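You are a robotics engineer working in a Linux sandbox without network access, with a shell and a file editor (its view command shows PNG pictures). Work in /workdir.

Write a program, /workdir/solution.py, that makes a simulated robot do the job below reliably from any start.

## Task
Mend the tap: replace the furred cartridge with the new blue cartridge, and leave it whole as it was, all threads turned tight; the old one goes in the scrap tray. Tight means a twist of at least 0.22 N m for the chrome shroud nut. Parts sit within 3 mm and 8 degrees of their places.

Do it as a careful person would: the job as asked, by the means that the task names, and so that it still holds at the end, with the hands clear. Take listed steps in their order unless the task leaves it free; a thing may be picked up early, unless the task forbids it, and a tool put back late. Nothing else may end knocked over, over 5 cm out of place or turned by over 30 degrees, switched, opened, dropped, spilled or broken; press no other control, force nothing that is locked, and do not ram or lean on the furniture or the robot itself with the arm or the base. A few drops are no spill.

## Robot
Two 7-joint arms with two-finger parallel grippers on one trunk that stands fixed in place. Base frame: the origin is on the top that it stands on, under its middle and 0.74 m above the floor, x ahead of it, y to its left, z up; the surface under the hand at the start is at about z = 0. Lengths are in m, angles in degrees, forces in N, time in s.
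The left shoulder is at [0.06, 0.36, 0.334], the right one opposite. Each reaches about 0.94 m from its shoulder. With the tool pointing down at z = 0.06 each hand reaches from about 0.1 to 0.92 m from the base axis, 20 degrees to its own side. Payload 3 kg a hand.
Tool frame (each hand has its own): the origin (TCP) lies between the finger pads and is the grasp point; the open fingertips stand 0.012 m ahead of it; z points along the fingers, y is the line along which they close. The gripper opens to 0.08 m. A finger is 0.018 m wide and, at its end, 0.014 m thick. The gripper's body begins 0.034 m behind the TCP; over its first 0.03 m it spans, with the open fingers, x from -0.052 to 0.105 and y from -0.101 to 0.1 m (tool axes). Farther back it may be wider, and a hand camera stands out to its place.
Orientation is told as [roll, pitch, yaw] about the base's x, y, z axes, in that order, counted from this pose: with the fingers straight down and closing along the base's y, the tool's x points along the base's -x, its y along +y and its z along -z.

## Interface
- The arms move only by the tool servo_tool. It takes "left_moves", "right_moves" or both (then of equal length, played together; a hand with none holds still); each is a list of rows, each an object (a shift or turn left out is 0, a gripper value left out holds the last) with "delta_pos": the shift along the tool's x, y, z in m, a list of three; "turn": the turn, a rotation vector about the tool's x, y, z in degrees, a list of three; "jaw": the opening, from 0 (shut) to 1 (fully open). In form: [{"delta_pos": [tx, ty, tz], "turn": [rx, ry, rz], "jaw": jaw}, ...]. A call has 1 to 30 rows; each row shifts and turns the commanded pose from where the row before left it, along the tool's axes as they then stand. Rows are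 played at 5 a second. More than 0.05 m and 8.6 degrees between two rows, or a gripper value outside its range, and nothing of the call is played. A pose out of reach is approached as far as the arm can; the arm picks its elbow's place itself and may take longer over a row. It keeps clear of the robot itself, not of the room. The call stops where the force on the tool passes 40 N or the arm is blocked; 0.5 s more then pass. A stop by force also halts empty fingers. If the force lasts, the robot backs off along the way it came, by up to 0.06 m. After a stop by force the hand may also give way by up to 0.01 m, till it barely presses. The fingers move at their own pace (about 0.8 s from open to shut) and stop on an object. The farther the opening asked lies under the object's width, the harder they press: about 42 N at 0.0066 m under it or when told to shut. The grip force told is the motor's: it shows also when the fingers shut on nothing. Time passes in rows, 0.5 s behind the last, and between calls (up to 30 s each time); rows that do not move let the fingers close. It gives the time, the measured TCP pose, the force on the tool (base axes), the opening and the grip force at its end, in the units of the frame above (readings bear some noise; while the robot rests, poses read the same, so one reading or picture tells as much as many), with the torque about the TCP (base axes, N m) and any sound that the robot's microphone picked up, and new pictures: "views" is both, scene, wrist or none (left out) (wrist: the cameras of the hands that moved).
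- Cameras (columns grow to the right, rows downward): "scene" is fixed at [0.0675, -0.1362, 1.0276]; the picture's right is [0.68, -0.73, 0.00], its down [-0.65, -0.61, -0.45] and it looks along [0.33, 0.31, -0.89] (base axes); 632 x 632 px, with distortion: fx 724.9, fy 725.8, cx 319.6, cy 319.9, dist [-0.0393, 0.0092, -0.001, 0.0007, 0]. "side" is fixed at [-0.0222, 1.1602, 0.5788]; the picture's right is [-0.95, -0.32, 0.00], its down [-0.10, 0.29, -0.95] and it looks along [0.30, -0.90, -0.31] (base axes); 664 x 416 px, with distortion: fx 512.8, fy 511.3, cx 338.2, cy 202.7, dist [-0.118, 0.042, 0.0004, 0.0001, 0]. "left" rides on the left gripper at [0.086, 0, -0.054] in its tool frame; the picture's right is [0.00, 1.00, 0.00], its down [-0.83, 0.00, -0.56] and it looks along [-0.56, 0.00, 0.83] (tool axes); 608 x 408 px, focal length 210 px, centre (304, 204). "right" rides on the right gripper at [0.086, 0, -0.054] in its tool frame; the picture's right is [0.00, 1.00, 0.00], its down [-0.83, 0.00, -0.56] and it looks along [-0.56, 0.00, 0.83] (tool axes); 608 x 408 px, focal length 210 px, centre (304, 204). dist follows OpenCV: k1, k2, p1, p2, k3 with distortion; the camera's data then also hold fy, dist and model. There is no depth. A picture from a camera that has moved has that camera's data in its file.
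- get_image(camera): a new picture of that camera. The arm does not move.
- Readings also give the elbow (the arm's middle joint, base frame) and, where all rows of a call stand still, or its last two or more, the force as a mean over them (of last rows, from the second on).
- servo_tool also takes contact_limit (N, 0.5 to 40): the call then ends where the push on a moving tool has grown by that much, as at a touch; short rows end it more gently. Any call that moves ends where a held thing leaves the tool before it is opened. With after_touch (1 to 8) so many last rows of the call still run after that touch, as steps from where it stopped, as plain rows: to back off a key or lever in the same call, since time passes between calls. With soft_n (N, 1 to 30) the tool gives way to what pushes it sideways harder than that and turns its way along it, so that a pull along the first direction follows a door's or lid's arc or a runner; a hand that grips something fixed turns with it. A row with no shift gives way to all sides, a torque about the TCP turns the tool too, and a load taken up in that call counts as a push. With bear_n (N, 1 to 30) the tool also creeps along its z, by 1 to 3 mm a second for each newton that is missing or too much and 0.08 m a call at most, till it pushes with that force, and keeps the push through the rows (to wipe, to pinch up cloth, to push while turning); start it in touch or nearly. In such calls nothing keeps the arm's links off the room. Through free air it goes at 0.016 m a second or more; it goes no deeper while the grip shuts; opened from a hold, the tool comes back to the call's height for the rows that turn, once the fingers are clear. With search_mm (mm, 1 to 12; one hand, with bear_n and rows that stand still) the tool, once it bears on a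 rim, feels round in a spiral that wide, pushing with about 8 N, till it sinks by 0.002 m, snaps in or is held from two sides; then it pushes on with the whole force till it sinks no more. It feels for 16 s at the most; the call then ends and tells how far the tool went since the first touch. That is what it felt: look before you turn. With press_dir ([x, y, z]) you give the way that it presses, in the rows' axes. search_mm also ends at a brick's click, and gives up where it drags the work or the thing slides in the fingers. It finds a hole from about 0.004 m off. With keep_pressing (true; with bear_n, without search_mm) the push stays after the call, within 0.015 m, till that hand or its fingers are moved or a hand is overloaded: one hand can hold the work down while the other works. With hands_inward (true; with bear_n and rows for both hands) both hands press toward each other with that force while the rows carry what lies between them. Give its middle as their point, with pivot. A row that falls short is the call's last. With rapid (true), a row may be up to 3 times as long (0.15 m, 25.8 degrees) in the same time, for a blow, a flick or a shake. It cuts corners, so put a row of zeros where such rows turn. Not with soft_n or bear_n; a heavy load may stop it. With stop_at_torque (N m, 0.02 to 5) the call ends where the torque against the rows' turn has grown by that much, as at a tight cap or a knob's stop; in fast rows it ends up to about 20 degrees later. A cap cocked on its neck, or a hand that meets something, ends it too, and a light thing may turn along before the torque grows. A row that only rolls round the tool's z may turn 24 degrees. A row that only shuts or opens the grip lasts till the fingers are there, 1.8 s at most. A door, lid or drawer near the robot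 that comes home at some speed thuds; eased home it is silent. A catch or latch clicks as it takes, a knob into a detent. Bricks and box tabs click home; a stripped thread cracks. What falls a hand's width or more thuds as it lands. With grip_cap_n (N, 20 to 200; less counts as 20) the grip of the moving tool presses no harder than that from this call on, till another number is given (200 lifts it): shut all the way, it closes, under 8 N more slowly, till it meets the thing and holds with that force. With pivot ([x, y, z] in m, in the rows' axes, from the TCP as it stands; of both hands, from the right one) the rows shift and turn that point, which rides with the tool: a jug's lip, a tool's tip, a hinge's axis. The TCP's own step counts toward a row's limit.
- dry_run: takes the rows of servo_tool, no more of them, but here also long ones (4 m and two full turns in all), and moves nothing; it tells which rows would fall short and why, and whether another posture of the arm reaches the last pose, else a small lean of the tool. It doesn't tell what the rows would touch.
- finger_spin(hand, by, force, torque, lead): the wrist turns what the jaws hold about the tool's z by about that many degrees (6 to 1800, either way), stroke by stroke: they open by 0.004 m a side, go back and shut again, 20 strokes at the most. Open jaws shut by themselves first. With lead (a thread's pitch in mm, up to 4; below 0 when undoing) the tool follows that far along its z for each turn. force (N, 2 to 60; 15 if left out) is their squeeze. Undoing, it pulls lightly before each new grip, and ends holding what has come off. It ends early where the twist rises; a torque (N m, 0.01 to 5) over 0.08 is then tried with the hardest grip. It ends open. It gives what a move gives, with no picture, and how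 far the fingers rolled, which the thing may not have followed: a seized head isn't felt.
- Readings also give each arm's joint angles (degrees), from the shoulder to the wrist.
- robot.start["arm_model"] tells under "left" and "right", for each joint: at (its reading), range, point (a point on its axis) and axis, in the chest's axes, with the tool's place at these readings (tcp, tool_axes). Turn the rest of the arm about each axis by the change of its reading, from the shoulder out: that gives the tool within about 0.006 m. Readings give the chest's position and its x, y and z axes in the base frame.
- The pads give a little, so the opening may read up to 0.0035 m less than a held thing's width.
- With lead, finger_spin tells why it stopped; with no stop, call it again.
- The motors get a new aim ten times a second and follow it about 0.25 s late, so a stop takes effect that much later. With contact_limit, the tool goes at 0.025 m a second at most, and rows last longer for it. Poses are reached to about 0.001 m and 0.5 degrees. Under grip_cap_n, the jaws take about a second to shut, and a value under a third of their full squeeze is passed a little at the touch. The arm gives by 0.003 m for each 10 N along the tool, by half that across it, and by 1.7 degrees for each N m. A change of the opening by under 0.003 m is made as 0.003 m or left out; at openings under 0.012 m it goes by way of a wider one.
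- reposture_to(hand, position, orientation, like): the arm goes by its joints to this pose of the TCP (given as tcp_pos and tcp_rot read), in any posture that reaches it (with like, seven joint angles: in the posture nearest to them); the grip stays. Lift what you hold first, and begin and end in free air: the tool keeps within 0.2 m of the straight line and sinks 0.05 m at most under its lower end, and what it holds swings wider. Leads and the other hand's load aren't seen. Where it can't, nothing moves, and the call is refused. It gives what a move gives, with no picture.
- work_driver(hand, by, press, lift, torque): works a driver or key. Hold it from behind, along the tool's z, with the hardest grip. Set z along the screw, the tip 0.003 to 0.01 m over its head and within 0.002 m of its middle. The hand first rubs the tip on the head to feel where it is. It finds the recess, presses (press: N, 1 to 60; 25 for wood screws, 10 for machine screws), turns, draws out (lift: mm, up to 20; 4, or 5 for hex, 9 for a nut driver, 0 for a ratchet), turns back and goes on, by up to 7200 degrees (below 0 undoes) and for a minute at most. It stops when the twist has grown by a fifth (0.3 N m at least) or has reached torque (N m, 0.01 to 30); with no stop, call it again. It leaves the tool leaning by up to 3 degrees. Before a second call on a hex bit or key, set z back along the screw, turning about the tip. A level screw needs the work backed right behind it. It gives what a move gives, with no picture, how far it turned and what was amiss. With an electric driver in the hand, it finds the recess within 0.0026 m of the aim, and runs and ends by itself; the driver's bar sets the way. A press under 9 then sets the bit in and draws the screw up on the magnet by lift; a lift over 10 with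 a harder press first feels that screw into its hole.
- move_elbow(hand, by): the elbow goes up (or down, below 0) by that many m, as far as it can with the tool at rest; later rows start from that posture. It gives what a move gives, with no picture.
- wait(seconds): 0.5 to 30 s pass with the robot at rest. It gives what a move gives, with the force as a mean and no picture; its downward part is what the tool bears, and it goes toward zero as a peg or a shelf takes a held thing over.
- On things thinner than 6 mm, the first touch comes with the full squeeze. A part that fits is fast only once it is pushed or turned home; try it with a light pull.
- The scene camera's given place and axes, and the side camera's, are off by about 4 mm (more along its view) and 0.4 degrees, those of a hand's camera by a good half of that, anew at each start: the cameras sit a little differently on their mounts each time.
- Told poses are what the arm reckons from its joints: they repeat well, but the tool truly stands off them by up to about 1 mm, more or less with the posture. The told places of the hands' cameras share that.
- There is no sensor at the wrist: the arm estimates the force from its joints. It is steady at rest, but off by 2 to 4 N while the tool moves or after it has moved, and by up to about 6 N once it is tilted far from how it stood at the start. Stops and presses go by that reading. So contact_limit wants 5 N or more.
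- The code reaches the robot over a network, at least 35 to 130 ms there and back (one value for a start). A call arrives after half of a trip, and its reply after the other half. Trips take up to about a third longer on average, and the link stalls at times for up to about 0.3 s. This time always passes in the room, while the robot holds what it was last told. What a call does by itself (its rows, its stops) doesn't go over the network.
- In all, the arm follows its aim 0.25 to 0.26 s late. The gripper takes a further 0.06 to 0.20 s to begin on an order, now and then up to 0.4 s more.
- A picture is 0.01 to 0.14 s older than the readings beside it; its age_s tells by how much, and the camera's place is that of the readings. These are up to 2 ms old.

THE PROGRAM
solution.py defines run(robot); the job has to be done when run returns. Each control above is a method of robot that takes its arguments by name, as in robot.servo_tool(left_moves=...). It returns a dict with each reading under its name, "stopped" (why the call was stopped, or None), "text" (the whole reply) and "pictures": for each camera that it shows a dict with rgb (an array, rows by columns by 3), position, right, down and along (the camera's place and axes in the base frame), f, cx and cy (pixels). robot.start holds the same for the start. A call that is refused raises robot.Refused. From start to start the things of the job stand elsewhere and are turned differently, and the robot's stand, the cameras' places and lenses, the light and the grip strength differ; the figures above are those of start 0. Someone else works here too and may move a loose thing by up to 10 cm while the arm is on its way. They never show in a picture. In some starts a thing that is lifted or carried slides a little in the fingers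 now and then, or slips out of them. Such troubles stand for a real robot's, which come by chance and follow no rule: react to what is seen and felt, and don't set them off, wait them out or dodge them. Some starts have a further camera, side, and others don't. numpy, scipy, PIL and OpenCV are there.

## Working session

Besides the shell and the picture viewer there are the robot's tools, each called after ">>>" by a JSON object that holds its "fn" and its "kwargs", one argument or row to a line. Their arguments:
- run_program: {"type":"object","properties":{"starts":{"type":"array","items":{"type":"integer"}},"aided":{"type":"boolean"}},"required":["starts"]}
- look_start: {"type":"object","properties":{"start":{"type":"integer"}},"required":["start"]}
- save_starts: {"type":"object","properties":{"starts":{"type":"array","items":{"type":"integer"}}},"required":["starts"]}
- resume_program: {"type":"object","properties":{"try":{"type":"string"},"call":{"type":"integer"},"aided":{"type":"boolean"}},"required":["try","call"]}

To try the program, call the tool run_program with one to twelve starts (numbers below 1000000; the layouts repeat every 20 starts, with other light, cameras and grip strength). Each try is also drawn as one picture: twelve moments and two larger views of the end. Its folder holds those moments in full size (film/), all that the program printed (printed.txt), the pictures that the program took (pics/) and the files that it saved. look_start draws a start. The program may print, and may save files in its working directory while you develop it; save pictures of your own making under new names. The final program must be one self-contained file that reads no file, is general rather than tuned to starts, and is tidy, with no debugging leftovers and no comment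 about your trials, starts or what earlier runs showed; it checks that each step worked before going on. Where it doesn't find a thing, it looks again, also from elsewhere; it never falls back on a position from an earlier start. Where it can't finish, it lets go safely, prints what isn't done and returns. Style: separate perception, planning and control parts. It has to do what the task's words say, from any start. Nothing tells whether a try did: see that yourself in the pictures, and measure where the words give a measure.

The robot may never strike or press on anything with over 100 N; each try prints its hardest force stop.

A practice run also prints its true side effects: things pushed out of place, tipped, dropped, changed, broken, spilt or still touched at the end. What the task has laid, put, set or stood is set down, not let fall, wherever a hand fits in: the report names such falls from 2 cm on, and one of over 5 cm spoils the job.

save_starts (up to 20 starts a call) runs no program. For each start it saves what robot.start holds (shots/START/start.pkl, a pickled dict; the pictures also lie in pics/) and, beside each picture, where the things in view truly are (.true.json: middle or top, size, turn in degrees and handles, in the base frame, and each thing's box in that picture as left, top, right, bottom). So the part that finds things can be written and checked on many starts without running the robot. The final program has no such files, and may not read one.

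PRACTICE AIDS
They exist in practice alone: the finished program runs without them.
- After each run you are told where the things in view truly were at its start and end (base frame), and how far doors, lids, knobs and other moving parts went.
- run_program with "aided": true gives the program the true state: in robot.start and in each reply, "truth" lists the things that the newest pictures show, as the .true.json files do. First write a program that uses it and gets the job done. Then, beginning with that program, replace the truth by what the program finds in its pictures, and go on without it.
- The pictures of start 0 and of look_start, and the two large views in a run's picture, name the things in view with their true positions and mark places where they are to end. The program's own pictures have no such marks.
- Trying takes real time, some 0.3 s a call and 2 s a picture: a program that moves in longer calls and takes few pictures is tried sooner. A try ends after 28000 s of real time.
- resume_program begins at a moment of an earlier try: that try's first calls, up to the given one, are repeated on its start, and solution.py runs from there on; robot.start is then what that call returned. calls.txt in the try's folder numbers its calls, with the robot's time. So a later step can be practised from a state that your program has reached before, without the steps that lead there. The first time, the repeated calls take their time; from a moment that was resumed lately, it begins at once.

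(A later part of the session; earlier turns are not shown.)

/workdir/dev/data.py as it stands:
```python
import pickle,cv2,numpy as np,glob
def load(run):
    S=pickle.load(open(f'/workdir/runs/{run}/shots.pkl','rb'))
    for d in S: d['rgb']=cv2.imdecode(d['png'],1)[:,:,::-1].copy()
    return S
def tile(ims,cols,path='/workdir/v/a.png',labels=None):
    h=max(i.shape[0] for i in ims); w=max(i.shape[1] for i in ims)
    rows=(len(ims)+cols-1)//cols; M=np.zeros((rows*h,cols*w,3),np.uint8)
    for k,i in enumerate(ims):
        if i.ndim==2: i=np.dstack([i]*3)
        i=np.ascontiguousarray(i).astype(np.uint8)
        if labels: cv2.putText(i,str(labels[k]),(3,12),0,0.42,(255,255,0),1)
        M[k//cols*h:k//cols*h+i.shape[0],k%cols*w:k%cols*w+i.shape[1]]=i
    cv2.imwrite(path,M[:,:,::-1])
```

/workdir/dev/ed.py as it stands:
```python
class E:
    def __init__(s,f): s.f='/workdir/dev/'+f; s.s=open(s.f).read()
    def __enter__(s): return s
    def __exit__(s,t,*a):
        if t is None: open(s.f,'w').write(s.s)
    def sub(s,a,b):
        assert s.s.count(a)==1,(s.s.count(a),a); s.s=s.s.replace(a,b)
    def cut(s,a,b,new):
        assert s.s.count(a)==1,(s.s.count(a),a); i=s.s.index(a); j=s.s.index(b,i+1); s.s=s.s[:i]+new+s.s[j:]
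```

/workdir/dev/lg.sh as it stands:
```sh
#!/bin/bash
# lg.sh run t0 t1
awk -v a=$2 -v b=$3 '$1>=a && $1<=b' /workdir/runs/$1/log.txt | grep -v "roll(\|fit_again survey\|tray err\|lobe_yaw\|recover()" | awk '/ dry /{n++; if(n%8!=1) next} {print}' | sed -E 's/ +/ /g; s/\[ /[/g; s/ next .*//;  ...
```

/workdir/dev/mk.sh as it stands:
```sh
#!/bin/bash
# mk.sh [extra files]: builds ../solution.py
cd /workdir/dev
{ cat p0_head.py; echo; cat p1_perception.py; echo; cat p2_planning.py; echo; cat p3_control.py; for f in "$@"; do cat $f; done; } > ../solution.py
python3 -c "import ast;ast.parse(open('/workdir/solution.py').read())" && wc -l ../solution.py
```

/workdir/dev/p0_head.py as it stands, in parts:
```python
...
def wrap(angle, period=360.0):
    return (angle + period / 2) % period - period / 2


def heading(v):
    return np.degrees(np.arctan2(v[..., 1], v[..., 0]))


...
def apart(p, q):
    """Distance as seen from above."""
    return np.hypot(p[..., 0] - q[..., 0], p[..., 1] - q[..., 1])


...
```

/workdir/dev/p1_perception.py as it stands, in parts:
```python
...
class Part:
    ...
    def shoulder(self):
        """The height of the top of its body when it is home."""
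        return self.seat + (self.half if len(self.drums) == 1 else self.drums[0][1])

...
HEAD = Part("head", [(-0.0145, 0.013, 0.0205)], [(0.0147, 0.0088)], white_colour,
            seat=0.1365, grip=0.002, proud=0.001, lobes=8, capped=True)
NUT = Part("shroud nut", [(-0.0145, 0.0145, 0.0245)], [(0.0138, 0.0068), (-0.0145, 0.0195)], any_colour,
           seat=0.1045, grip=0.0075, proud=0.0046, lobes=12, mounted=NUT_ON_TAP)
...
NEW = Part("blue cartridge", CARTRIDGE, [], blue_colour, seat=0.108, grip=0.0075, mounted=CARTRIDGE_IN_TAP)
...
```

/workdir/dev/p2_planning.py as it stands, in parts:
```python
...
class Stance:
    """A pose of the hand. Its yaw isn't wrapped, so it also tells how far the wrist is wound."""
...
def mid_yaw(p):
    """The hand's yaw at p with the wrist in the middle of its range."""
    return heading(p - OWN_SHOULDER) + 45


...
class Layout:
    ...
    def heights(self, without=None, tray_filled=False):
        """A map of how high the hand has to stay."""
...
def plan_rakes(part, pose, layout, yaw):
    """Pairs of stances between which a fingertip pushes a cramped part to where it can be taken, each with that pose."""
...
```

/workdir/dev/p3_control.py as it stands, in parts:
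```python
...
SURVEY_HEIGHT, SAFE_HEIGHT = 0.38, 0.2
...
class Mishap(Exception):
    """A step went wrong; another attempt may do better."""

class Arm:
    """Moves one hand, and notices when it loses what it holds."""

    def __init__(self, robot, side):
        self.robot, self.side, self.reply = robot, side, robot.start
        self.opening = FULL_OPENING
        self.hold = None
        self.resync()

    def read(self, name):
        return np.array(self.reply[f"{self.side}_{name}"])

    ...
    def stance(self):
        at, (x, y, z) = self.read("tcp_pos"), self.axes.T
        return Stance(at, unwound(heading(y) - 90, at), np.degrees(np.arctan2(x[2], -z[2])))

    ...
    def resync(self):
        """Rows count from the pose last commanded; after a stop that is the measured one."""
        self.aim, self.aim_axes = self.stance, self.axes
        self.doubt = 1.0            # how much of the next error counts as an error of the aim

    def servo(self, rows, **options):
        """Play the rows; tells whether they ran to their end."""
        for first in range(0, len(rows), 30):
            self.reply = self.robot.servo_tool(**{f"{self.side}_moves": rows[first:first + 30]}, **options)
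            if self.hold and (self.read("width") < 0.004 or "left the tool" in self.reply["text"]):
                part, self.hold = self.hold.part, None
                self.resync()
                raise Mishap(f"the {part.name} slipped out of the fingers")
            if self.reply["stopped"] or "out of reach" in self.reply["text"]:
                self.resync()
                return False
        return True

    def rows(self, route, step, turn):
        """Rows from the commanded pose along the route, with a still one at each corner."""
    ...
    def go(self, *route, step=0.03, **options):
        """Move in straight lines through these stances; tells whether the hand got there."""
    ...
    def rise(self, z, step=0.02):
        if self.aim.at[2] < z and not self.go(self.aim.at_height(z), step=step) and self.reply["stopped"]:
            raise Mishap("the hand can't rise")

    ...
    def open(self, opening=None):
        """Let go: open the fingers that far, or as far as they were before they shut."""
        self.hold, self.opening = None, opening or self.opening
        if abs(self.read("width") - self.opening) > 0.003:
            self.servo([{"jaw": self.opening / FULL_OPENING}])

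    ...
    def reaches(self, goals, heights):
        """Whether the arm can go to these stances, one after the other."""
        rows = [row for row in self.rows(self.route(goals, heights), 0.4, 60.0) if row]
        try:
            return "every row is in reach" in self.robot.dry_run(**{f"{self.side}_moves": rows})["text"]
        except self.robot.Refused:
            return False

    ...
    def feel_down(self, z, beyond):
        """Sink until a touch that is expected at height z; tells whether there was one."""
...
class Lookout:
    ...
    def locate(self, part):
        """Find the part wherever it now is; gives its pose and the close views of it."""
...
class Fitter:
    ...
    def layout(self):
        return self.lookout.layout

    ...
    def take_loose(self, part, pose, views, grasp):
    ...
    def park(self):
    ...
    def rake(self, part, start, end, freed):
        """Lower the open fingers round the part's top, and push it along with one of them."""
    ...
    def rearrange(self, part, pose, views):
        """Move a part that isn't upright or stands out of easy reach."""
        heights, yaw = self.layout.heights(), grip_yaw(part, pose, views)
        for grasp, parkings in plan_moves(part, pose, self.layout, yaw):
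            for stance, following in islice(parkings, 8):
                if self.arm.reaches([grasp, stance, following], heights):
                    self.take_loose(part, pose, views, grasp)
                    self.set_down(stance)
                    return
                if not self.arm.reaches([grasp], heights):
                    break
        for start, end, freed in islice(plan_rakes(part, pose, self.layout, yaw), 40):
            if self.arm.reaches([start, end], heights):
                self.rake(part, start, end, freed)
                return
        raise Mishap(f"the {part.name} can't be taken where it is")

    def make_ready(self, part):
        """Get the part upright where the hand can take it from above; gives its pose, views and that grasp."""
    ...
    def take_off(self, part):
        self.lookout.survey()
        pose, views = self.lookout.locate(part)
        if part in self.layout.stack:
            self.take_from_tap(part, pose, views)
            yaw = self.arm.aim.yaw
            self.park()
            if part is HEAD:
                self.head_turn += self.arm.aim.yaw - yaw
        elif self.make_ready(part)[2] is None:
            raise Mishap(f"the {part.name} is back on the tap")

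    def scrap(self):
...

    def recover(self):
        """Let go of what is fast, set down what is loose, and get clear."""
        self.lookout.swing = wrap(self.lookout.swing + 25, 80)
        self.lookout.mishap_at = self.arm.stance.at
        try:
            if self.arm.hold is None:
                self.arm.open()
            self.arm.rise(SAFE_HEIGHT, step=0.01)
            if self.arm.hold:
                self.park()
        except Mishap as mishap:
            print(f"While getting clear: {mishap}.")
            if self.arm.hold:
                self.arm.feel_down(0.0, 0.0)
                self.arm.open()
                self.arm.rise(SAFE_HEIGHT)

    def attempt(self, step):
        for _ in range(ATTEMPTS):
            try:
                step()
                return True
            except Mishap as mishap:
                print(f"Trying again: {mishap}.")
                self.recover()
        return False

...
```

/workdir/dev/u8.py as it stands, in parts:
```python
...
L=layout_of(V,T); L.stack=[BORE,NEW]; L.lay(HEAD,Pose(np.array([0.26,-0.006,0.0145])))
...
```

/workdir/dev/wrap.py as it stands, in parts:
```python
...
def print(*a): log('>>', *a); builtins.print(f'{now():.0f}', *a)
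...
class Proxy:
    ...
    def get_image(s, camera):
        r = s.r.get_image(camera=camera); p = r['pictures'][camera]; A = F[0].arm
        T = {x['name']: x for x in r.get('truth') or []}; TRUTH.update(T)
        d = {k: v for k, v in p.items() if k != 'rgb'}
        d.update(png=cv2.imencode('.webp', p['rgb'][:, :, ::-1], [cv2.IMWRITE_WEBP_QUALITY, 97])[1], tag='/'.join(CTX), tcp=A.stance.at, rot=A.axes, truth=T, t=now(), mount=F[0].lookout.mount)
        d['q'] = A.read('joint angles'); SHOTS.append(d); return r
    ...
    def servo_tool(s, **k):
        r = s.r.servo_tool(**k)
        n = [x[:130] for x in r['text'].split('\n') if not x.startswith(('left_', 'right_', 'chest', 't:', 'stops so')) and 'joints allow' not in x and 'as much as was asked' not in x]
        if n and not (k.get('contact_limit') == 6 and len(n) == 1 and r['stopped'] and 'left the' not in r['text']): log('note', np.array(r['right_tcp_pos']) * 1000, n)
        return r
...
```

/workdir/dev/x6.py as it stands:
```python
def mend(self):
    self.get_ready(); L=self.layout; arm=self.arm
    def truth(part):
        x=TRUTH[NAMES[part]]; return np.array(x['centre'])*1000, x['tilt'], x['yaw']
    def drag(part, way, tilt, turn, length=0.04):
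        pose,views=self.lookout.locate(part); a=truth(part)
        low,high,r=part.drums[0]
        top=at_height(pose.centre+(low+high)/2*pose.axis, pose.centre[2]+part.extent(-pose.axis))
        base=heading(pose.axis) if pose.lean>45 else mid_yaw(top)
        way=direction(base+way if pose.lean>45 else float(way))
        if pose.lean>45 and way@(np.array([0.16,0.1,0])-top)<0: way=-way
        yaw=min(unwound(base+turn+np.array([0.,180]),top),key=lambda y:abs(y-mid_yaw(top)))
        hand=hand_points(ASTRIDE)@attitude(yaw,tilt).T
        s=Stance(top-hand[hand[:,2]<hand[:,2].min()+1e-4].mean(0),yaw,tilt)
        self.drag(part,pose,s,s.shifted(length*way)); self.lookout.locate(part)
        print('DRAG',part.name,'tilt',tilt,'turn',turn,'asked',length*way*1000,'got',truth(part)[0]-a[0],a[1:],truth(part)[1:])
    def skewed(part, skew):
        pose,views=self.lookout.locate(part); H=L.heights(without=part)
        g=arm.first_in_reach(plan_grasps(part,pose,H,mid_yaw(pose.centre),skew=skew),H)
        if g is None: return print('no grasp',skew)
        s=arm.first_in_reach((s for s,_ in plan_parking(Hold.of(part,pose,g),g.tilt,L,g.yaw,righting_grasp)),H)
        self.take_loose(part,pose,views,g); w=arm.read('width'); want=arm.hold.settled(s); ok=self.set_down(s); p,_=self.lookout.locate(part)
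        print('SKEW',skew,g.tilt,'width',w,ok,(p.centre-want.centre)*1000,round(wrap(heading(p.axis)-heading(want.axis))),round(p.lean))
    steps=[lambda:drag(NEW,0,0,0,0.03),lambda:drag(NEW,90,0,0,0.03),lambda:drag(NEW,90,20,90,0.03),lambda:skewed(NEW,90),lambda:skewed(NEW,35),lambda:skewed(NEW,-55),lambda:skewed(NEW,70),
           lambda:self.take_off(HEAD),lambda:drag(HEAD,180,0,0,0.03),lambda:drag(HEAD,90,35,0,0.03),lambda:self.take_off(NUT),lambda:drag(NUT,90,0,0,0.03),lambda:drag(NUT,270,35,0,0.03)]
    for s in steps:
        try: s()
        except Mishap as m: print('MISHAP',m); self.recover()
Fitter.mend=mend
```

```bash
cd /workdir/dev; cat > /tmp/e.py <<'EOF'
from ed import E
with E('x6.py') as e:
    e.cut('    def drag(part','    def skewed','''    def drag(part, tilt, skip=0, shallow=True):
        pose,views=self.lookout.locate(part); a=truth(part); H=L.heights()
        opts=[o for o in islice(plan_rakes(part,pose,L,mid_yaw(pose.centre)),400) if o[0].tilt==tilt and apart(o[0].at,o[1].at)<0.05]
        z=max(o[0].at[2] for o in opts) if shallow else min(o[0].at[2] for o in opts)
        opts=[o for o in opts if abs(o[0].at[2]-z)<0.001]
        opts.sort(key=lambda o:abs(wrap(heading(o[1].at-o[0].at)-skip)))
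        s,e,f=next(o for o in opts if arm.reaches(list(o[:2]),H))
        self.rake(part,s,e,f); self.lookout.locate(part)
        print('RAKE',part.name,'tilt',tilt,'asked',(f.centre-pose.centre)*1000,'got',truth(part)[0]-a[0],a[1:],truth(part)[1:])
''')
    e.cut('    steps=[','    for s in steps','''    steps=[lambda:drag(NEW,0,90),lambda:drag(NEW,35,180),lambda:drag(NEW,20,-45),lambda:skewed(NEW,90),lambda:skewed(NEW,-55),lambda:skewed(NEW,70),lambda:skewed(NEW,-20),
           lambda:self.take_off(HEAD),lambda:drag(HEAD,0,180),lambda:drag(HEAD,35,90),lambda:self.take_off(NUT),lambda:drag(NUT,0,180),lambda:drag(NUT,35,0),lambda:drag(NUT,20,180)]
''')
    e.sub("except Mishap as m:","except (Mishap,StopIteration,ValueError) as m:")
with E('p3_control.py') as e:
    e.sub('''class Arm:''','''class Cramped(Mishap):
    """The hand can't get at a part where it is."""


class Arm:''')
    e.sub('''raise Mishap(f"the {part.name} can't be taken where it is")''','''raise Cramped(f"the {part.name} can't be taken where it is")''')
    e.sub('''        elif self.make_ready(part)[2] is None:
            raise Mishap(f"the {part.name} is back on the tap")
''','''            return
        with suppress(Cramped):             # there will be more room by the time it is needed
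            self.make_ready(part)
        if part in self.layout.stack:
            raise Mishap(f"the {part.name} is back on the tap")
''')
EOF
PYTHONPATH=. python3 /tmp/e.py; ./mk.sh wrap.py x6.py
```

```text
1647 ../solution.py
```

>>> {"fn": "run_program", "kwargs": {
  "starts": [11],
  "aided": true
}}

```text
start 11: the program ran to its end; ended at 690 s after 389 calls; force stops 0; side effects: none; picture: runs/038_start11/film.png
truly, at the start (base frame, m): blue cartridge middle [0.173, 0.065, 0.014], turned -91.0 degrees; chrome shroud nut middle [0.385, -0.03, 0.104], turned -90.0 degrees; white tap head middle [0.385, -0.03, 0.137], turned -90.0 degrees; scrap top [0.351, 0.149, 0.016], turned -178.0 degrees; pillar tap leaflet middle [0.604, 0.076, 0.133], turned -90.0 degrees; yellow t-shirt middle [0.437, -0.295, 0.022], its own corners (two of the hem, then the upper outer ends) [[0.386, -0.318, 0.003], [0.441, -0.289, 0.002], [0.469, -0.357, 0.001], [0.393, -0.18, 0.002]], the middle of its top edge [0.482, -0.26, 0.002], 22% lying open; scrap tray middle [0.351, 0.149, 0.023], turned -178.0 degrees; tap parts board middle [0.355, 0.065, 0.006], turned -90.0 degrees; pillar tap body middle [0.357, -0.03, 0.057], turned -90.0 degrees
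truly, at the end (base frame, m): blue cartridge middle [0.177, 0.096, 0.014], turned -125.0 degrees; chrome shroud nut middle [0.11, -0.01, 0.015], turned 105.0 degrees; white tap head middle [0.182, -0.056, 0.015], turned -163.0 degrees; furred cartridge middle [0.385, -0.03, 0.108], turned -90.0 degrees; scrap top [0.351, 0.149, 0.016], turned -178.0 degrees; pillar tap body middle [0.357, -0.03, 0.057], turned -90.0 degrees; tap parts board middle [0.355, 0.065, 0.006], turned -90.0 degrees; scrap tray middle [0.351, 0.149, 0.023], turned -178.0 degrees; yellow t-shirt middle [0.437, -0.295, 0.022], its own corners (two of the hem, then the upper outer ends) [[0.386, -0.318, 0.003], [0.441, -0.289, 0.002], [0.469, -0.357, 0.001], [0.393, -0.18, 0.002]], the middle of its top edge [0.482, -0.26, 0.002], 22% lying open
117 RAKE blue cartridge tilt 0 asked [ 0.  20.9  0. ] got [ 0. 19.  0.] (90, -91.0) (90, -90.0)
145 RAKE blue cartridge tilt 35 asked [-18.1  10.4   0. ] got [-23.  12.   0.] (90, -90.0) (90, -89.0)
177 RAKE blue cartridge tilt 20 asked [ 16.  -13.4   0. ] got [  5. -16.   0.] (90, -89.0) (90, -89.0)
220 SKEW 90 0 width 0.0595 False [-14.    8.7   0.4] 0 90
259 SKEW -55 0 width 0.0426 False [ 4.1 -8.9  0.2] 0 90
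312 SKEW 70 15 width 0.0602 False [ 2.5 12.8  0.2] 0 90
352 SKEW -20 0 width 0.0264 False [-1.4  2.1  0.1] -21 90
436 RAKE head tilt 0 asked [-13.8 -23.8   0. ] got [-15. -24.   0.] (0, -165.0) (0, -163.0)
445 MISHAP 
597 RAKE shroud nut tilt 0 asked [-27.3  15.8   0. ] got [-27.  15.   0.] (0, 93.0) (0, 98.0)
660 RAKE shroud nut tilt 35 asked [31.5  0.   0. ] got [ -8. -74.   0.] (0, 98.0) (0, 98.0)
690 RAKE shroud nut tilt 20 asked [-15.7  27.3   0. ] got [-15.  26.   0.] (0, 98.0) (0, 105.0)
```

```bash
cd /workdir/dev; ./lg.sh 038_start11 596 662 170 | grep -v "examine \(head\|OLD\|NEW\)"
```

```text
 597.0 fit_loose examine NUT at [133.4 38.6 14.5] lean 0 score 0.46 err [0.4 0.6 -0.5] tilt 0
 597.0 >> RAKE NUT tilt 0 asked [-27.3 15.8 0. ] got [-27. 15. 0.] (0, 93.0) (0, 98.0)
 606.1 fit_loose examine NUT at [133.8 38.8 14.5] lean 0 score 0.48 err [0.8 0.8 -0.5] tilt 0
 606.1 rake(NUT,<[133.8 38.3 38. ] y90 t35>,<[173.8 38.3 38. ] y90 t35>,.)
 628.1 fit_loose examine NUT at [169.2 66.9 24.5] lean 90 score 0.21 err [44.2 102.9 9.5] tilt 0
 644.0 fit_loose search NUT at [125. -35.6 14.5] lean 0 score 0.50 err [0. 0.4 -0.5] tilt 0
 649.4 reposture [39.4 -32.3 33.3 137.9 18. 70.8 37.1] -> [75.3 -26.6 2.5 138.6 1. 67.8 52.1] None
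 660.1 fit_loose examine NUT at [125.2 -35.5 14.5] lean 0 score 0.49 err [0.2 0.5 -0.5] tilt 0
 660.1 >> RAKE NUT tilt 35 asked [31.5 0. 0. ] got [-8. -74. 0.] (0, 98.0) (0, 98.0)
```

```bash
cd /workdir/dev; cat > /tmp/e.py <<'EOF'
from ed import E
with E('p3_control.py') as e:
    e.sub('''            self.reply = self.robot.servo_tool(**{f"{self.side}_moves": rows[first:first + 30]}, **options)
''','''            try:
                self.reply = self.robot.servo_tool(**{f"{self.side}_moves": rows[first:first + 30]}, **options)
            except self.robot.Refused as refusal:
                self.resync()
                raise Mishap(f"a move was refused ({refusal})") from refusal
''')
    e.cut('    def recover(self):','    def attempt','''    def recover(self):
        """Let go of what is fast, set down what is loose, and get clear."""
        arm = self.arm
        self.lookout.swing = wrap(self.lookout.swing + 25, 80)
        self.lookout.mishap_at = arm.stance.at
        with suppress(Mishap):
            if arm.hold is None:
                arm.open()
            arm.rise(SAFE_HEIGHT, step=0.01)
            if arm.hold:
                self.park()
        if arm.hold:
            with suppress(Mishap):
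                arm.feel_down(0.0, 0.0)
        with suppress(Mishap):
            arm.open()
            arm.rise(SAFE_HEIGHT)

''')
with E('p1_perception.py') as e:
    e.sub('return self.seat + (self.half if len(self.drums) == 1 else self.drums[0][1])','return self.seat + (self.half if self.capped else self.drums[0][1])')
EOF
PYTHONPATH=. python3 /tmp/e.py; ./mk.sh wrap.py
```

```text
1626 ../solution.py
```

>>> {"fn": "run_program", "kwargs": {
  "starts": [23,25,29,33,34,32,38,39],
  "aided": true
}}

```text
start 23: the program ran to its end; ended at 612 s after 331 calls; force stops 0; side effects: none; picture: runs/039_start23/film.png
truly, at the start (base frame, m): blue cartridge middle [0.234, 0.164, 0.042], turned 159.0 degrees; chrome shroud nut middle [0.385, -0.03, 0.104], turned -90.0 degrees; white tap head middle [0.385, -0.03, 0.137], turned -90.0 degrees; scrap top [0.415, 0.175, 0.016], turned -90.0 degrees; pillar tap leaflet middle [0.608, 0.023, 0.133], turned -88.0 degrees; pillar tap body middle [0.357, -0.03, 0.057], turned -90.0 degrees; yellow t-shirt middle [0.437, -0.295, 0.022], its own corners (two of the hem, then the upper outer ends) [[0.387, -0.318, 0.003], [0.441, -0.289, 0.002], [0.469, -0.357, 0.001], [0.393, -0.18, 0.002]], the middle of its top edge [0.482, -0.26, 0.002], 22% lying open; scrap tray middle [0.415, 0.175, 0.023], turned -90.0 degrees; tap parts board middle [0.355, 0.065, 0.006], turned -90.0 degrees
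truly, at the end (base frame, m): blue cartridge middle [0.386, -0.029, 0.108], turned 132.0 degrees; chrome shroud nut middle [0.386, -0.03, 0.104], turned 29.0 degrees; white tap head middle [0.386, -0.03, 0.137], turned -90.0 degrees; furred cartridge middle [0.406, 0.177, 0.046], turned -85.0 degrees; scrap top [0.415, 0.175, 0.016], turned -90.0 degrees; scrap tray middle [0.415, 0.175, 0.023], turned -90.0 degrees; tap parts board middle [0.355, 0.065, 0.006], turned -90.0 degrees; pillar tap body middle [0.358, -0.03, 0.057], turned -90.0 degrees; pillar tap leaflet middle [0.608, 0.023, 0.133], turned -88.0 degrees
truly, parts that move: radiator bleed knob turns from 0 (shut) to 180 (open) degrees: -0 at the start, -0 to -0 on the way, -0 at the end
612 The tap is mended.

start 25: the program ran to its end; ended at 639 s after 333 calls; force stops 0; side effects: none; picture: runs/039_start25/film.png
truly, at the start (base frame, m): blue cartridge middle [0.231, 0.11, 0.042], turned -49.0 degrees; chrome shroud nut middle [0.385, -0.03, 0.104], turned -90.0 degrees; white tap head middle [0.385, -0.03, 0.137], turned -90.0 degrees; scrap top [0.415, 0.175, 0.016], turned -90.0 degrees; scrap tray middle [0.415, 0.175, 0.023], turned -90.0 degrees; pillar tap leaflet middle [0.609, 0.112, 0.133], turned -91.0 degrees; tap parts board middle [0.355, 0.065, 0.006], turned -90.0 degrees; east sash window middle [1.015, -0.05, 0.552], slid to 0.0 (shut 0.0, open 0.45); pillar tap body middle [0.357, -0.03, 0.057], turned -90.0 degrees
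truly, at the end (base frame, m): blue cartridge middle [0.386, -0.03, 0.108], turned -74.0 degrees; chrome shroud nut middle [0.386, -0.03, 0.104], turned 1.0 degrees; white tap head middle [0.386, -0.03, 0.137], turned -90.0 degrees; furred cartridge middle [0.407, 0.177, 0.046], turned -79.0 degrees; scrap top [0.415, 0.175, 0.016], turned -90.0 degrees; scrap tray middle [0.415, 0.175, 0.023], turned -90.0 degrees; pillar tap leaflet middle [0.609, 0.112, 0.133], turned -91.0 degrees; tap parts board middle [0.355, 0.065, 0.006], turned -90.0 degrees; pillar tap body middle [0.358, -0.03, 0.057], turned -90.0 degrees
truly, parts that move: east sash window slides from 0 (shut) to 450 (open) mm: 0 at the start, 0 to 0 on the way, 0 at the end; radiator bleed knob turns from 0 (shut) to 180 (open) degrees: -0 at the start, -0 to -0 on the way, -0 at the end
638 The tap is mended.

start 29: the program ran to its end; ended at 768 s after 412 calls; force stops 0; side effects: none; picture: runs/039_start29/film.png
truly, at the start (base frame, m): blue cartridge middle [0.233, 0.045, 0.042], turned 122.0 degrees; chrome shroud nut middle [0.385, -0.03, 0.104], turned -90.0 degrees; white tap head middle [0.385, -0.03, 0.137], turned -90.0 degrees; scrap top [0.391, 0.134, 0.016], turned -142.0 degrees; pillar tap leaflet middle [0.614, 0.095, 0.133], turned -88.0 degrees; yellow t-shirt middle [0.437, -0.295, 0.022], its own corners (two of the hem, then the upper outer ends) [[0.386, -0.318, 0.003], [0.441, -0.289, 0.002], [0.469, -0.357, 0.001], [0.393, -0.18, 0.002]], the middle of its top edge [0.482, -0.26, 0.002], 22% lying open; pillar tap body middle [0.357, -0.03, 0.057], turned -90.0 degrees; scrap tray middle [0.391, 0.134, 0.023], turned -142.0 degrees
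truly, at the end (base frame, m): blue cartridge middle [0.386, -0.03, 0.108], turned -144.0 degrees; chrome shroud nut middle [0.385, -0.03, 0.104], turned -3.0 degrees; white tap head middle [0.289, -0.085, 0.027], turned -108.0 degrees; furred cartridge middle [0.392, 0.135, 0.046], turned -85.0 degrees; scrap top [0.391, 0.134, 0.016], turned -142.0 degrees; pillar tap body middle [0.357, -0.03, 0.057], turned -90.0 degrees; tap parts board middle [0.355, 0.065, 0.006], turned -90.0 degrees; scrap tray middle [0.391, 0.134, 0.023], turned -142.0 degrees; yellow t-shirt middle [0.437, -0.295, 0.022], its own corners (two of the hem, then the upper outer ends) [[0.386, -0.318, 0.003], [0.441, -0.289, 0.002], [0.469, -0.357, 0.001], [0.393, -0.18, 0.002]], the middle of its top edge [0.482, -0.26, 0.002], 22% lying open; pillar tap leaflet middle [0.614, 0.095, 0.133], turned -88.0 degrees
319 Trying again: the blue cartridge slipped out of the fingers.
597 Trying again: the head isn't where it was.
630 Trying again: the fingers met something on their way to the head.
662 Trying again: the fingers met something on their way to the head.
694 Trying again: the fingers met something on their way to the head.
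730 Trying again: the fingers met something on their way to the head.
763 Trying again: the fingers met something on their way to the head.
768 Not done: put the head on; press the head home; look the work over.

start 33: the program ran to its end; ended at 678 s after 354 calls; force stops 0; side effects: none; picture: runs/039_start33/film.png
truly, at the start (base frame, m): blue cartridge middle [0.238, 0.058, 0.042], turned -165.0 degrees; chrome shroud nut middle [0.385, -0.03, 0.104], turned -90.0 degrees; white tap head middle [0.385, -0.03, 0.137], turned -90.0 degrees; scrap top [0.415, 0.175, 0.016], turned -90.0 degrees; yellow t-shirt middle [0.437, -0.295, 0.022], its own corners (two of the hem, then the upper outer ends) [[0.387, -0.318, 0.003], [0.441, -0.289, 0.002], [0.469, -0.357, 0.001], [0.393, -0.18, 0.002]], the middle of its top edge [0.482, -0.26, 0.002], 22% lying open; pillar tap leaflet middle [0.613, 0.069, 0.133], turned -89.0 degrees; pillar tap body middle [0.357, -0.03, 0.057], turned -90.0 degrees; scrap tray middle [0.415, 0.175, 0.023], turned -90.0 degrees
truly, at the end (base frame, m): blue cartridge middle [0.386, -0.03, 0.108], turned 173.0 degrees; chrome shroud nut middle [0.385, -0.03, 0.104], turned 145.0 degrees; white tap head middle [0.385, -0.03, 0.137], turned -90.0 degrees; furred cartridge middle [0.406, 0.174, 0.046], turned -79.0 degrees; scrap top [0.415, 0.175, 0.016], turned -90.0 degrees; scrap tray middle [0.415, 0.175, 0.023], turned -90.0 degrees; tap parts board middle [0.355, 0.065, 0.006], turned -90.0 degrees; pillar tap body middle [0.357, -0.03, 0.057], turned -90.0 degrees; pillar tap leaflet middle [0.613, 0.069, 0.133], turned -89.0 degrees
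truly, parts that move: radiator bleed knob turns from 0 (shut) to 180 (open) degrees: -0 at the start, -0 to -0 on the way, -0 at the end
222 Trying again: the shroud nut slipped out of the fingers.
678 The tap is mended.

start 34: the program ran to its end; ended at 747 s after 430 calls; force stops 0; side effects: none; picture: runs/039_start34/film.png
truly, at the start (base frame, m): blue cartridge middle [0.258, 0.231, 0.042], turned -99.0 degrees; chrome shroud nut middle [0.385, 0.12, 0.104], turned -90.0 degrees; white tap head middle [0.385, 0.12, 0.137], turned -90.0 degrees; scrap top [0.415, 0.325, 0.016], turned -90.0 degrees; pillar tap leaflet middle [0.61, 0.195, 0.133], turned -93.0 degrees; scrap tray middle [0.415, 0.325, 0.023], turned -90.0 degrees; pillar tap body middle [0.357, 0.12, 0.057], turned -90.0 degrees; yellow t-shirt middle [0.437, -0.145, 0.022], its own corners (two of the hem, then the upper outer ends) [[0.387, -0.168, 0.003], [0.441, -0.139, 0.002], [0.469, -0.207, 0.001], [0.393, -0.03, 0.002]], the middle of its top edge [0.482, -0.11, 0.002], 22% lying open; tap parts board middle [0.355, 0.215, 0.006], turned -90.0 degrees
truly, at the end (base frame, m): blue cartridge middle [0.386, 0.121, 0.108], turned -114.0 degrees; chrome shroud nut middle [0.386, 0.121, 0.104], turned 158.0 degrees; white tap head middle [0.386, 0.121, 0.137], turned -89.0 degrees; furred cartridge middle [0.405, 0.315, 0.046], turned -83.0 degrees; scrap top [0.415, 0.326, 0.016], turned -90.0 degrees; scrap tray middle [0.415, 0.326, 0.023], turned -90.0 degrees; tap parts board middle [0.355, 0.215, 0.006], turned -90.0 degrees; pillar tap leaflet middle [0.61, 0.195, 0.133], turned -93.0 degrees; pillar tap body middle [0.358, 0.121, 0.057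], turned -90.0 degrees
746 The tap is mended.

start 32: the program ran to its end; ended at 711 s after 375 calls; force stops 0; side effects: none; picture: runs/039_start32/film.png
truly, at the start (base frame, m): blue cartridge middle [0.171, 0.087, 0.014], turned -94.0 degrees; chrome shroud nut middle [0.385, -0.03, 0.104], turned -90.0 degrees; white tap head middle [0.385, -0.03, 0.137], turned -90.0 degrees; scrap top [0.382, 0.155, 0.016], turned -13.0 degrees; pillar tap leaflet middle [0.605, 0.09, 0.133], turned -90.0 degrees; scrap tray middle [0.382, 0.155, 0.023], turned -13.0 degrees; yellow t-shirt middle [0.437, -0.295, 0.022], its own corners (two of the hem, then the upper outer ends) [[0.387, -0.318, 0.003], [0.441, -0.289, 0.002], [0.469, -0.357, 0.001], [0.393, -0.18, 0.002]], the middle of its top edge [0.482, -0.26, 0.002], 22% lying open; tap parts board middle [0.355, 0.065, 0.006], turned -90.0 degrees; pillar tap body middle [0.357, -0.03, 0.057], turned -90.0 degrees; folded green t-shirt middle [0.435, -0.56, 0.031], turned -89.0 degrees
truly, at the end (base frame, m): blue cartridge middle [0.386, -0.03, 0.108], turned 29.0 degrees; chrome shroud nut middle [0.386, -0.03, 0.104], turned -4.0 degrees; white tap head middle [0.386, -0.03, 0.137], turned -90.0 degrees; furred cartridge middle [0.383, 0.155, 0.046], turned -78.0 degrees; scrap top [0.382, 0.155, 0.016], turned -13.0 degrees; scrap tray middle [0.382, 0.155, 0.023], turned -13.0 degrees; tap parts board middle [0.355, 0.065, 0.006], turned -90.0 degrees; pillar tap leaflet middle [0.605, 0.09, 0.133], turned -90.0 degrees; pillar tap body middle [0.358, -0.03, 0.057], turned -90.0 degrees
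711 The tap is mended.

start 38: the program ran to its end; ended at 758 s after 406 calls; force stops 0; side effects: none; picture: runs/039_start38/film.png
truly, at the start (base frame, m): blue cartridge middle [0.186, 0.09, 0.014], turned -87.0 degrees; chrome shroud nut middle [0.385, -0.03, 0.104], turned -90.0 degrees; white tap head middle [0.385, -0.03, 0.137], turned -90.0 degrees; scrap top [0.393, 0.141, 0.016], turned -138.0 degrees; pillar tap leaflet middle [0.613, 0.099, 0.133], turned -92.0 degrees; yellow t-shirt middle [0.437, -0.295, 0.022], its own corners (two of the hem, then the upper outer ends) [[0.386, -0.318, 0.003], [0.441, -0.289, 0.002], [0.469, -0.357, 0.001], [0.393, -0.18, 0.002]], the middle of its top edge [0.482, -0.26, 0.002], 22% lying open
truly, at the end (base frame, m): blue cartridge middle [0.386, -0.03, 0.108], turned 83.0 degrees; chrome shroud nut middle [0.386, -0.03, 0.104], turned -28.0 degrees; white tap head middle [0.386, -0.03, 0.137], turned -91.0 degrees; furred cartridge middle [0.394, 0.141, 0.046], turned -79.0 degrees; scrap top [0.393, 0.141, 0.016], turned -138.0 degrees; scrap tray middle [0.393, 0.141, 0.023], turned -138.0 degrees; tap parts board middle [0.355, 0.065, 0.006], turned -90.0 degrees; pillar tap body middle [0.358, -0.03, 0.057], turned -90.0 degrees; pillar tap leaflet middle [0.613, 0.099, 0.133], turned -92.0 degrees
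truly, parts that move: radiator bleed knob turns from 0 (shut) to 180 (open) degrees: -0 at the start, -0 to -0 on the way, -0 at the end
622 Trying again: the head isn't where it was.
758 The tap is mended.

start 39: the program ran to its end; ended at 648 s after 356 calls; force stops 0; side effects: none; picture: runs/039_start39/film.png
truly, at the start (base frame, m): blue cartridge middle [0.182, 0.223, 0.042], turned -3.0 degrees; chrome shroud nut middle [0.335, 0.12, 0.104], turned -90.0 degrees; white tap head middle [0.335, 0.12, 0.137], turned -90.0 degrees; scrap top [0.365, 0.325, 0.016], turned -90.0 degrees; scrap tray middle [0.365, 0.325, 0.023], turned -90.0 degrees; pillar tap leaflet middle [0.563, 0.234, 0.133], turned -87.0 degrees; pillar tap body middle [0.307, 0.12, 0.057], turned -90.0 degrees; tap parts board middle [0.305, 0.215, 0.006], turned -90.0 degrees; yellow t-shirt middle [0.387, -0.145, 0.022], its own corners (two of the hem, then the upper outer ends) [[0.337, -0.168, 0.003], [0.391, -0.139, 0.002], [0.419, -0.207, 0.001], [0.343, -0.03, 0.002]], the middle of its top edge [0.432, -0.11, 0.002], 22% lying open
truly, at the end (base frame, m): blue cartridge middle [0.336, 0.12, 0.108], turned 97.0 degrees; chrome shroud nut middle [0.336, 0.12, 0.104], turned -48.0 degrees; white tap head middle [0.336, 0.12, 0.137], turned -95.0 degrees; furred cartridge middle [0.356, 0.325, 0.046], turned -84.0 degrees; scrap top [0.365, 0.325, 0.016], turned -90.0 degrees; scrap tray middle [0.365, 0.325, 0.023], turned -90.0 degrees; tap parts board middle [0.305, 0.215, 0.006], turned -90.0 degrees; pillar tap body middle [0.308, 0.121, 0.057], turned -90.0 degrees; pillar tap leaflet middle [0.563, 0.234, 0.133], turned -87.0 degrees
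648 The tap is mended.
```

```bash
cd /workdir/dev; ./lg.sh 039_start29 570 665 210 | grep -v "examine \(NUT\|OLD\|NEW\)"; grep -n "servo_tool" ../runs/039_start29/calls.txt | awk -F'[ :]+' '1' | tail -3 | cut -c1-300
```

```text
 572.3 feel_down(0.1310,0.0050) -> True <[386.2 -30.2 131.6] y91 t-0> w 19.9 F [-1.2 0.3 2.6]
 572.3 touch_top() -> 0.0006 <[386.2 -30.2 131.6] y91 t-0> w 19.9 F [-1.2 0.3 2.6]
 572.3 put_on(head)
 583.0 fit_on_tap sight_tap NUT at [385.9 -30.1 106. ] lean 0 score 0.43 err [0.9 -0.1 2. ] tilt 0 
 591.4 fit_loose examine head at [260.5 -96.1 26.5] lean 0 score 0.72 err [0.5 -0.1 -0.5] tilt 0
 591.4 take_loose(head,.,.,<[260.5 -96.1 28.5] y78 t0>)
 596.7 fit_again take_loose head at [274.4 -88. 26.5] lean 0 score -0.12 err [-14.6 -3. -0.5] tilt 0 
 596.7 >> Trying again: the head isn't where it was.
 601.0 put_on(head)
 611.5 fit_on_tap sight_tap NUT at [386.3 -29.7 104.5] lean 0 score 0.42 err [1.3 0.3 0.5] tilt 0 
 619.8 fit_loose examine head at [289.6 -85. 26.5] lean 0 score 0.71 err [0.6 -0. -0.5] tilt 0
 619.8 rearrange(head,.,.)
 619.8 rake(head,<[292.4 -81.7 41.9] y230 t20>,<[261.7 -56. 41.9] y230 t20>,.)
 629.6 >> Trying again: the fingers met something on their way to the head.
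 634.7 put_on(head)
 644.8 fit_on_tap sight_tap NUT at [385.8 -29.7 106. ] lean 0 score 0.44 err [0.8 0.3 2. ] tilt 0 
 653.3 fit_loose examine head at [289.3 -85. 26.5] lean 0 score 0.72 err [0.3 0. -0.5] tilt 0
 653.3 rearrange(head,.,.)
 653.3 rake(head,<[292.1 -81.6 41.9] y230 t20>,<[261.5 -55.9 41.9] y230 t20>,.)
 662.2 >> Trying again: the fingers met something on their way to the head.
410:410 763.2 s servo_tool
411:411 767.2 s servo_tool
412:412 768.2 s servo_tool
```

```bash
cd /workdir/dev; python3 - <<'EOF'
from off import *
S=load('039_start29'); D=[d for d in S if 'take_loose(head' in d['tag']]
print([(d['t'],d['tcp'],) for d in D][:3])
tile([D[1]['rgb'],D[2]['rgb']],2,'/workdir/v/b.png')
EOF
```

```text
[(596.7, array([ 0.26, -0.1 ,  0.09]))]Traceback (most recent call last):
  File "<stdin>", line 4, in <module>
IndexError: list index out of range
```

View /workdir/v/b.png

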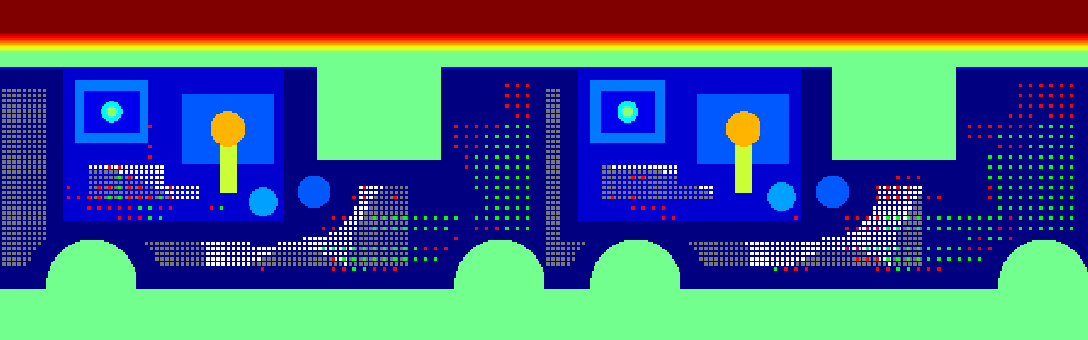

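```bash
cd /workdir/dev; awk '$1>=619 && $1<=700' ../runs/039_start29/log.txt | grep -v "fit_\|lobe" | cut -c1-260 | head -12; grep -n " 6[12][0-9]\.[0-9] s" ../runs/039_start29/calls.txt
```

```text
 619.8  rearrange(head,.,.)
 619.8   rake(head,<[292.4 -81.7  41.9] y230 t20>,<[261.7 -56.   41.9] y230 t20>,.)
 629.6 >> Trying again: the fingers met something on their way to the head.
 629.6 recover()
 634.7 put_on(head)
 653.3  rearrange(head,.,.)
 653.3   rake(head,<[292.1 -81.6  41.9] y230 t20>,<[261.5 -55.9  41.9] y230 t20>,.)
 662.2 >> Trying again: the fingers met something on their way to the head.
 662.2 recover()
 667.3 put_on(head)
 685.1  rearrange(head,.,.)
 685.1   rake(head,<[292.3 -81.4  41.9] y230 t20>,<[261.7 -55.7  41.9] y230 t20>,.)
329:329 611.5 s servo_tool
330:330 611.6 s get_image
331:331 612.0 s dry_run
332:332 614.7 s servo_tool
333:333 614.8 s get_image
334:334 615.0 s dry_run
335:335 619.8 s servo_tool
336:336 619.9 s get_image
337:337 622.0 s dry_run
338:338 622.8 s servo_tool
339:339 627.8 s servo_tool
340:340 629.6 s servo_tool
```

```bash
cd /workdir/dev; cat > x7.py <<'EOF'
def run(robot):
    arm=Arm(robot,'right'); print(arm.stance, arm.read('contact_force'), arm.read('joint angles'))
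    ok=arm.go(Stance(np.array([0.2924,-0.0817,0.0419]),230.,20.),step=0.005,contact_limit=10)
    print(ok, arm.stance, arm.read('contact_force'), arm.read('wrist_torque'), [l for l in arm.reply['text'].split('\n') if not l.startswith(('left','right','chest'))])
    robot.get_image(camera='right'); robot.get_image(camera='scene')
EOF
./mk.sh x7.py
```

```text
1540 ../solution.py
```

>>> {"fn": "resume_program", "kwargs": {
  "try": "039_start29",
  "call": 339,
  "aided": true
}}

```text
start 29: the program ran to its end; ended at 630 s after 3 calls; force stops 0; side effects: tp body is still touched; picture: runs/040_start29/film.png
truly, at the start (base frame, m): blue cartridge middle [0.233, 0.045, 0.042], turned 122.0 degrees; chrome shroud nut middle [0.385, -0.03, 0.104], turned -90.0 degrees; white tap head middle [0.385, -0.03, 0.137], turned -90.0 degrees; scrap top [0.391, 0.134, 0.016], turned -142.0 degrees; pillar tap leaflet middle [0.614, 0.095, 0.133], turned -88.0 degrees; yellow t-shirt middle [0.437, -0.295, 0.022], its own corners (two of the hem, then the upper outer ends) [[0.386, -0.318, 0.003], [0.441, -0.289, 0.002], [0.469, -0.357, 0.001], [0.393, -0.18, 0.002]], the middle of its top edge [0.482, -0.26, 0.002], 22% lying open; pillar tap body middle [0.357, -0.03, 0.057], turned -90.0 degrees; scrap tray middle [0.391, 0.134, 0.023], turned -142.0 degrees
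truly, at the end (base frame, m): blue cartridge middle [0.386, -0.03, 0.108], turned -144.0 degrees; chrome shroud nut middle [0.385, -0.03, 0.104], turned -3.0 degrees; white tap head middle [0.289, -0.085, 0.027], turned -108.0 degrees; furred cartridge middle [0.392, 0.135, 0.046], turned -85.0 degrees; scrap top [0.391, 0.134, 0.016], turned -142.0 degrees; pillar tap body middle [0.357, -0.03, 0.057], turned -90.0 degrees; tap parts board middle [0.355, 0.065, 0.006], turned -90.0 degrees; scrap tray middle [0.391, 0.134, 0.023], turned -142.0 degrees; yellow t-shirt middle [0.437, -0.295, 0.022], its own corners (two of the hem, then the upper outer ends) [[0.386, -0.318, 0.003], [0.441, -0.289, 0.002], [0.469, -0.357, 0.001], [0.393, -0.18, 0.002]], the middle of its top edge [0.482, -0.26, 0.002], 22% lying open; pillar tap leaflet middle [0.614, 0.095, 0.133], turned -88.0 degrees
Stance(at=array([ 0.2926, -0.0811,  0.0664]), yaw=np.float64(230.16905988684783), tilt=np.float64(20.200113118754338)) [-1.6 -1.3 -0.1] [  16.3   15.1   22.9  148.1 -145.1    2.2  -47.8]
False Stance(at=array([ 0.2927, -0.0819,  0.0446]), yaw=np.float64(230.19690126072558), tilt=np.float64(20.100253473126344)) [-0.5 -0.5  0.8] [ 0.02  0.14 -0.12] ['t: 629.7', "stopped in row 6 (right hand): the force on the tool changed by as much as was asked; the commanded pose now lies on the row's line, as far along as the tool got"]
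```

```bash
cd /workdir/runs/040_start29; ls pics film | head -30; python3 - <<'EOF'
import cv2,glob,numpy as np
f=sorted(glob.glob('pics/*right.png'))[-1]; a=cv2.imread(f); b=cv2.imread(sorted(glob.glob('pics/*scene.png'))[-1])
cv2.imwrite('/workdir/v/c.png',np.hstack([cv2.resize(a[150:408,130:480],None,fx=2,fy=2,interpolation=cv2.INTER_CUBIC),cv2.resize(b[200:458,240:500],None,fx=2,fy=2,interpolation=cv2.INTER_CUBIC)]))
EOF
```

```text
film:
00_0s.png
01_26s.png
02_53s.png
03_95s.png
04_126s.png
05_162s.png
06_203s.png
07_252s.png
08_317s.png
09_439s.png
10_545s.png
11_630s.png

pics:
388_right.json
388_right.png
389_scene.json
389_scene.png
```

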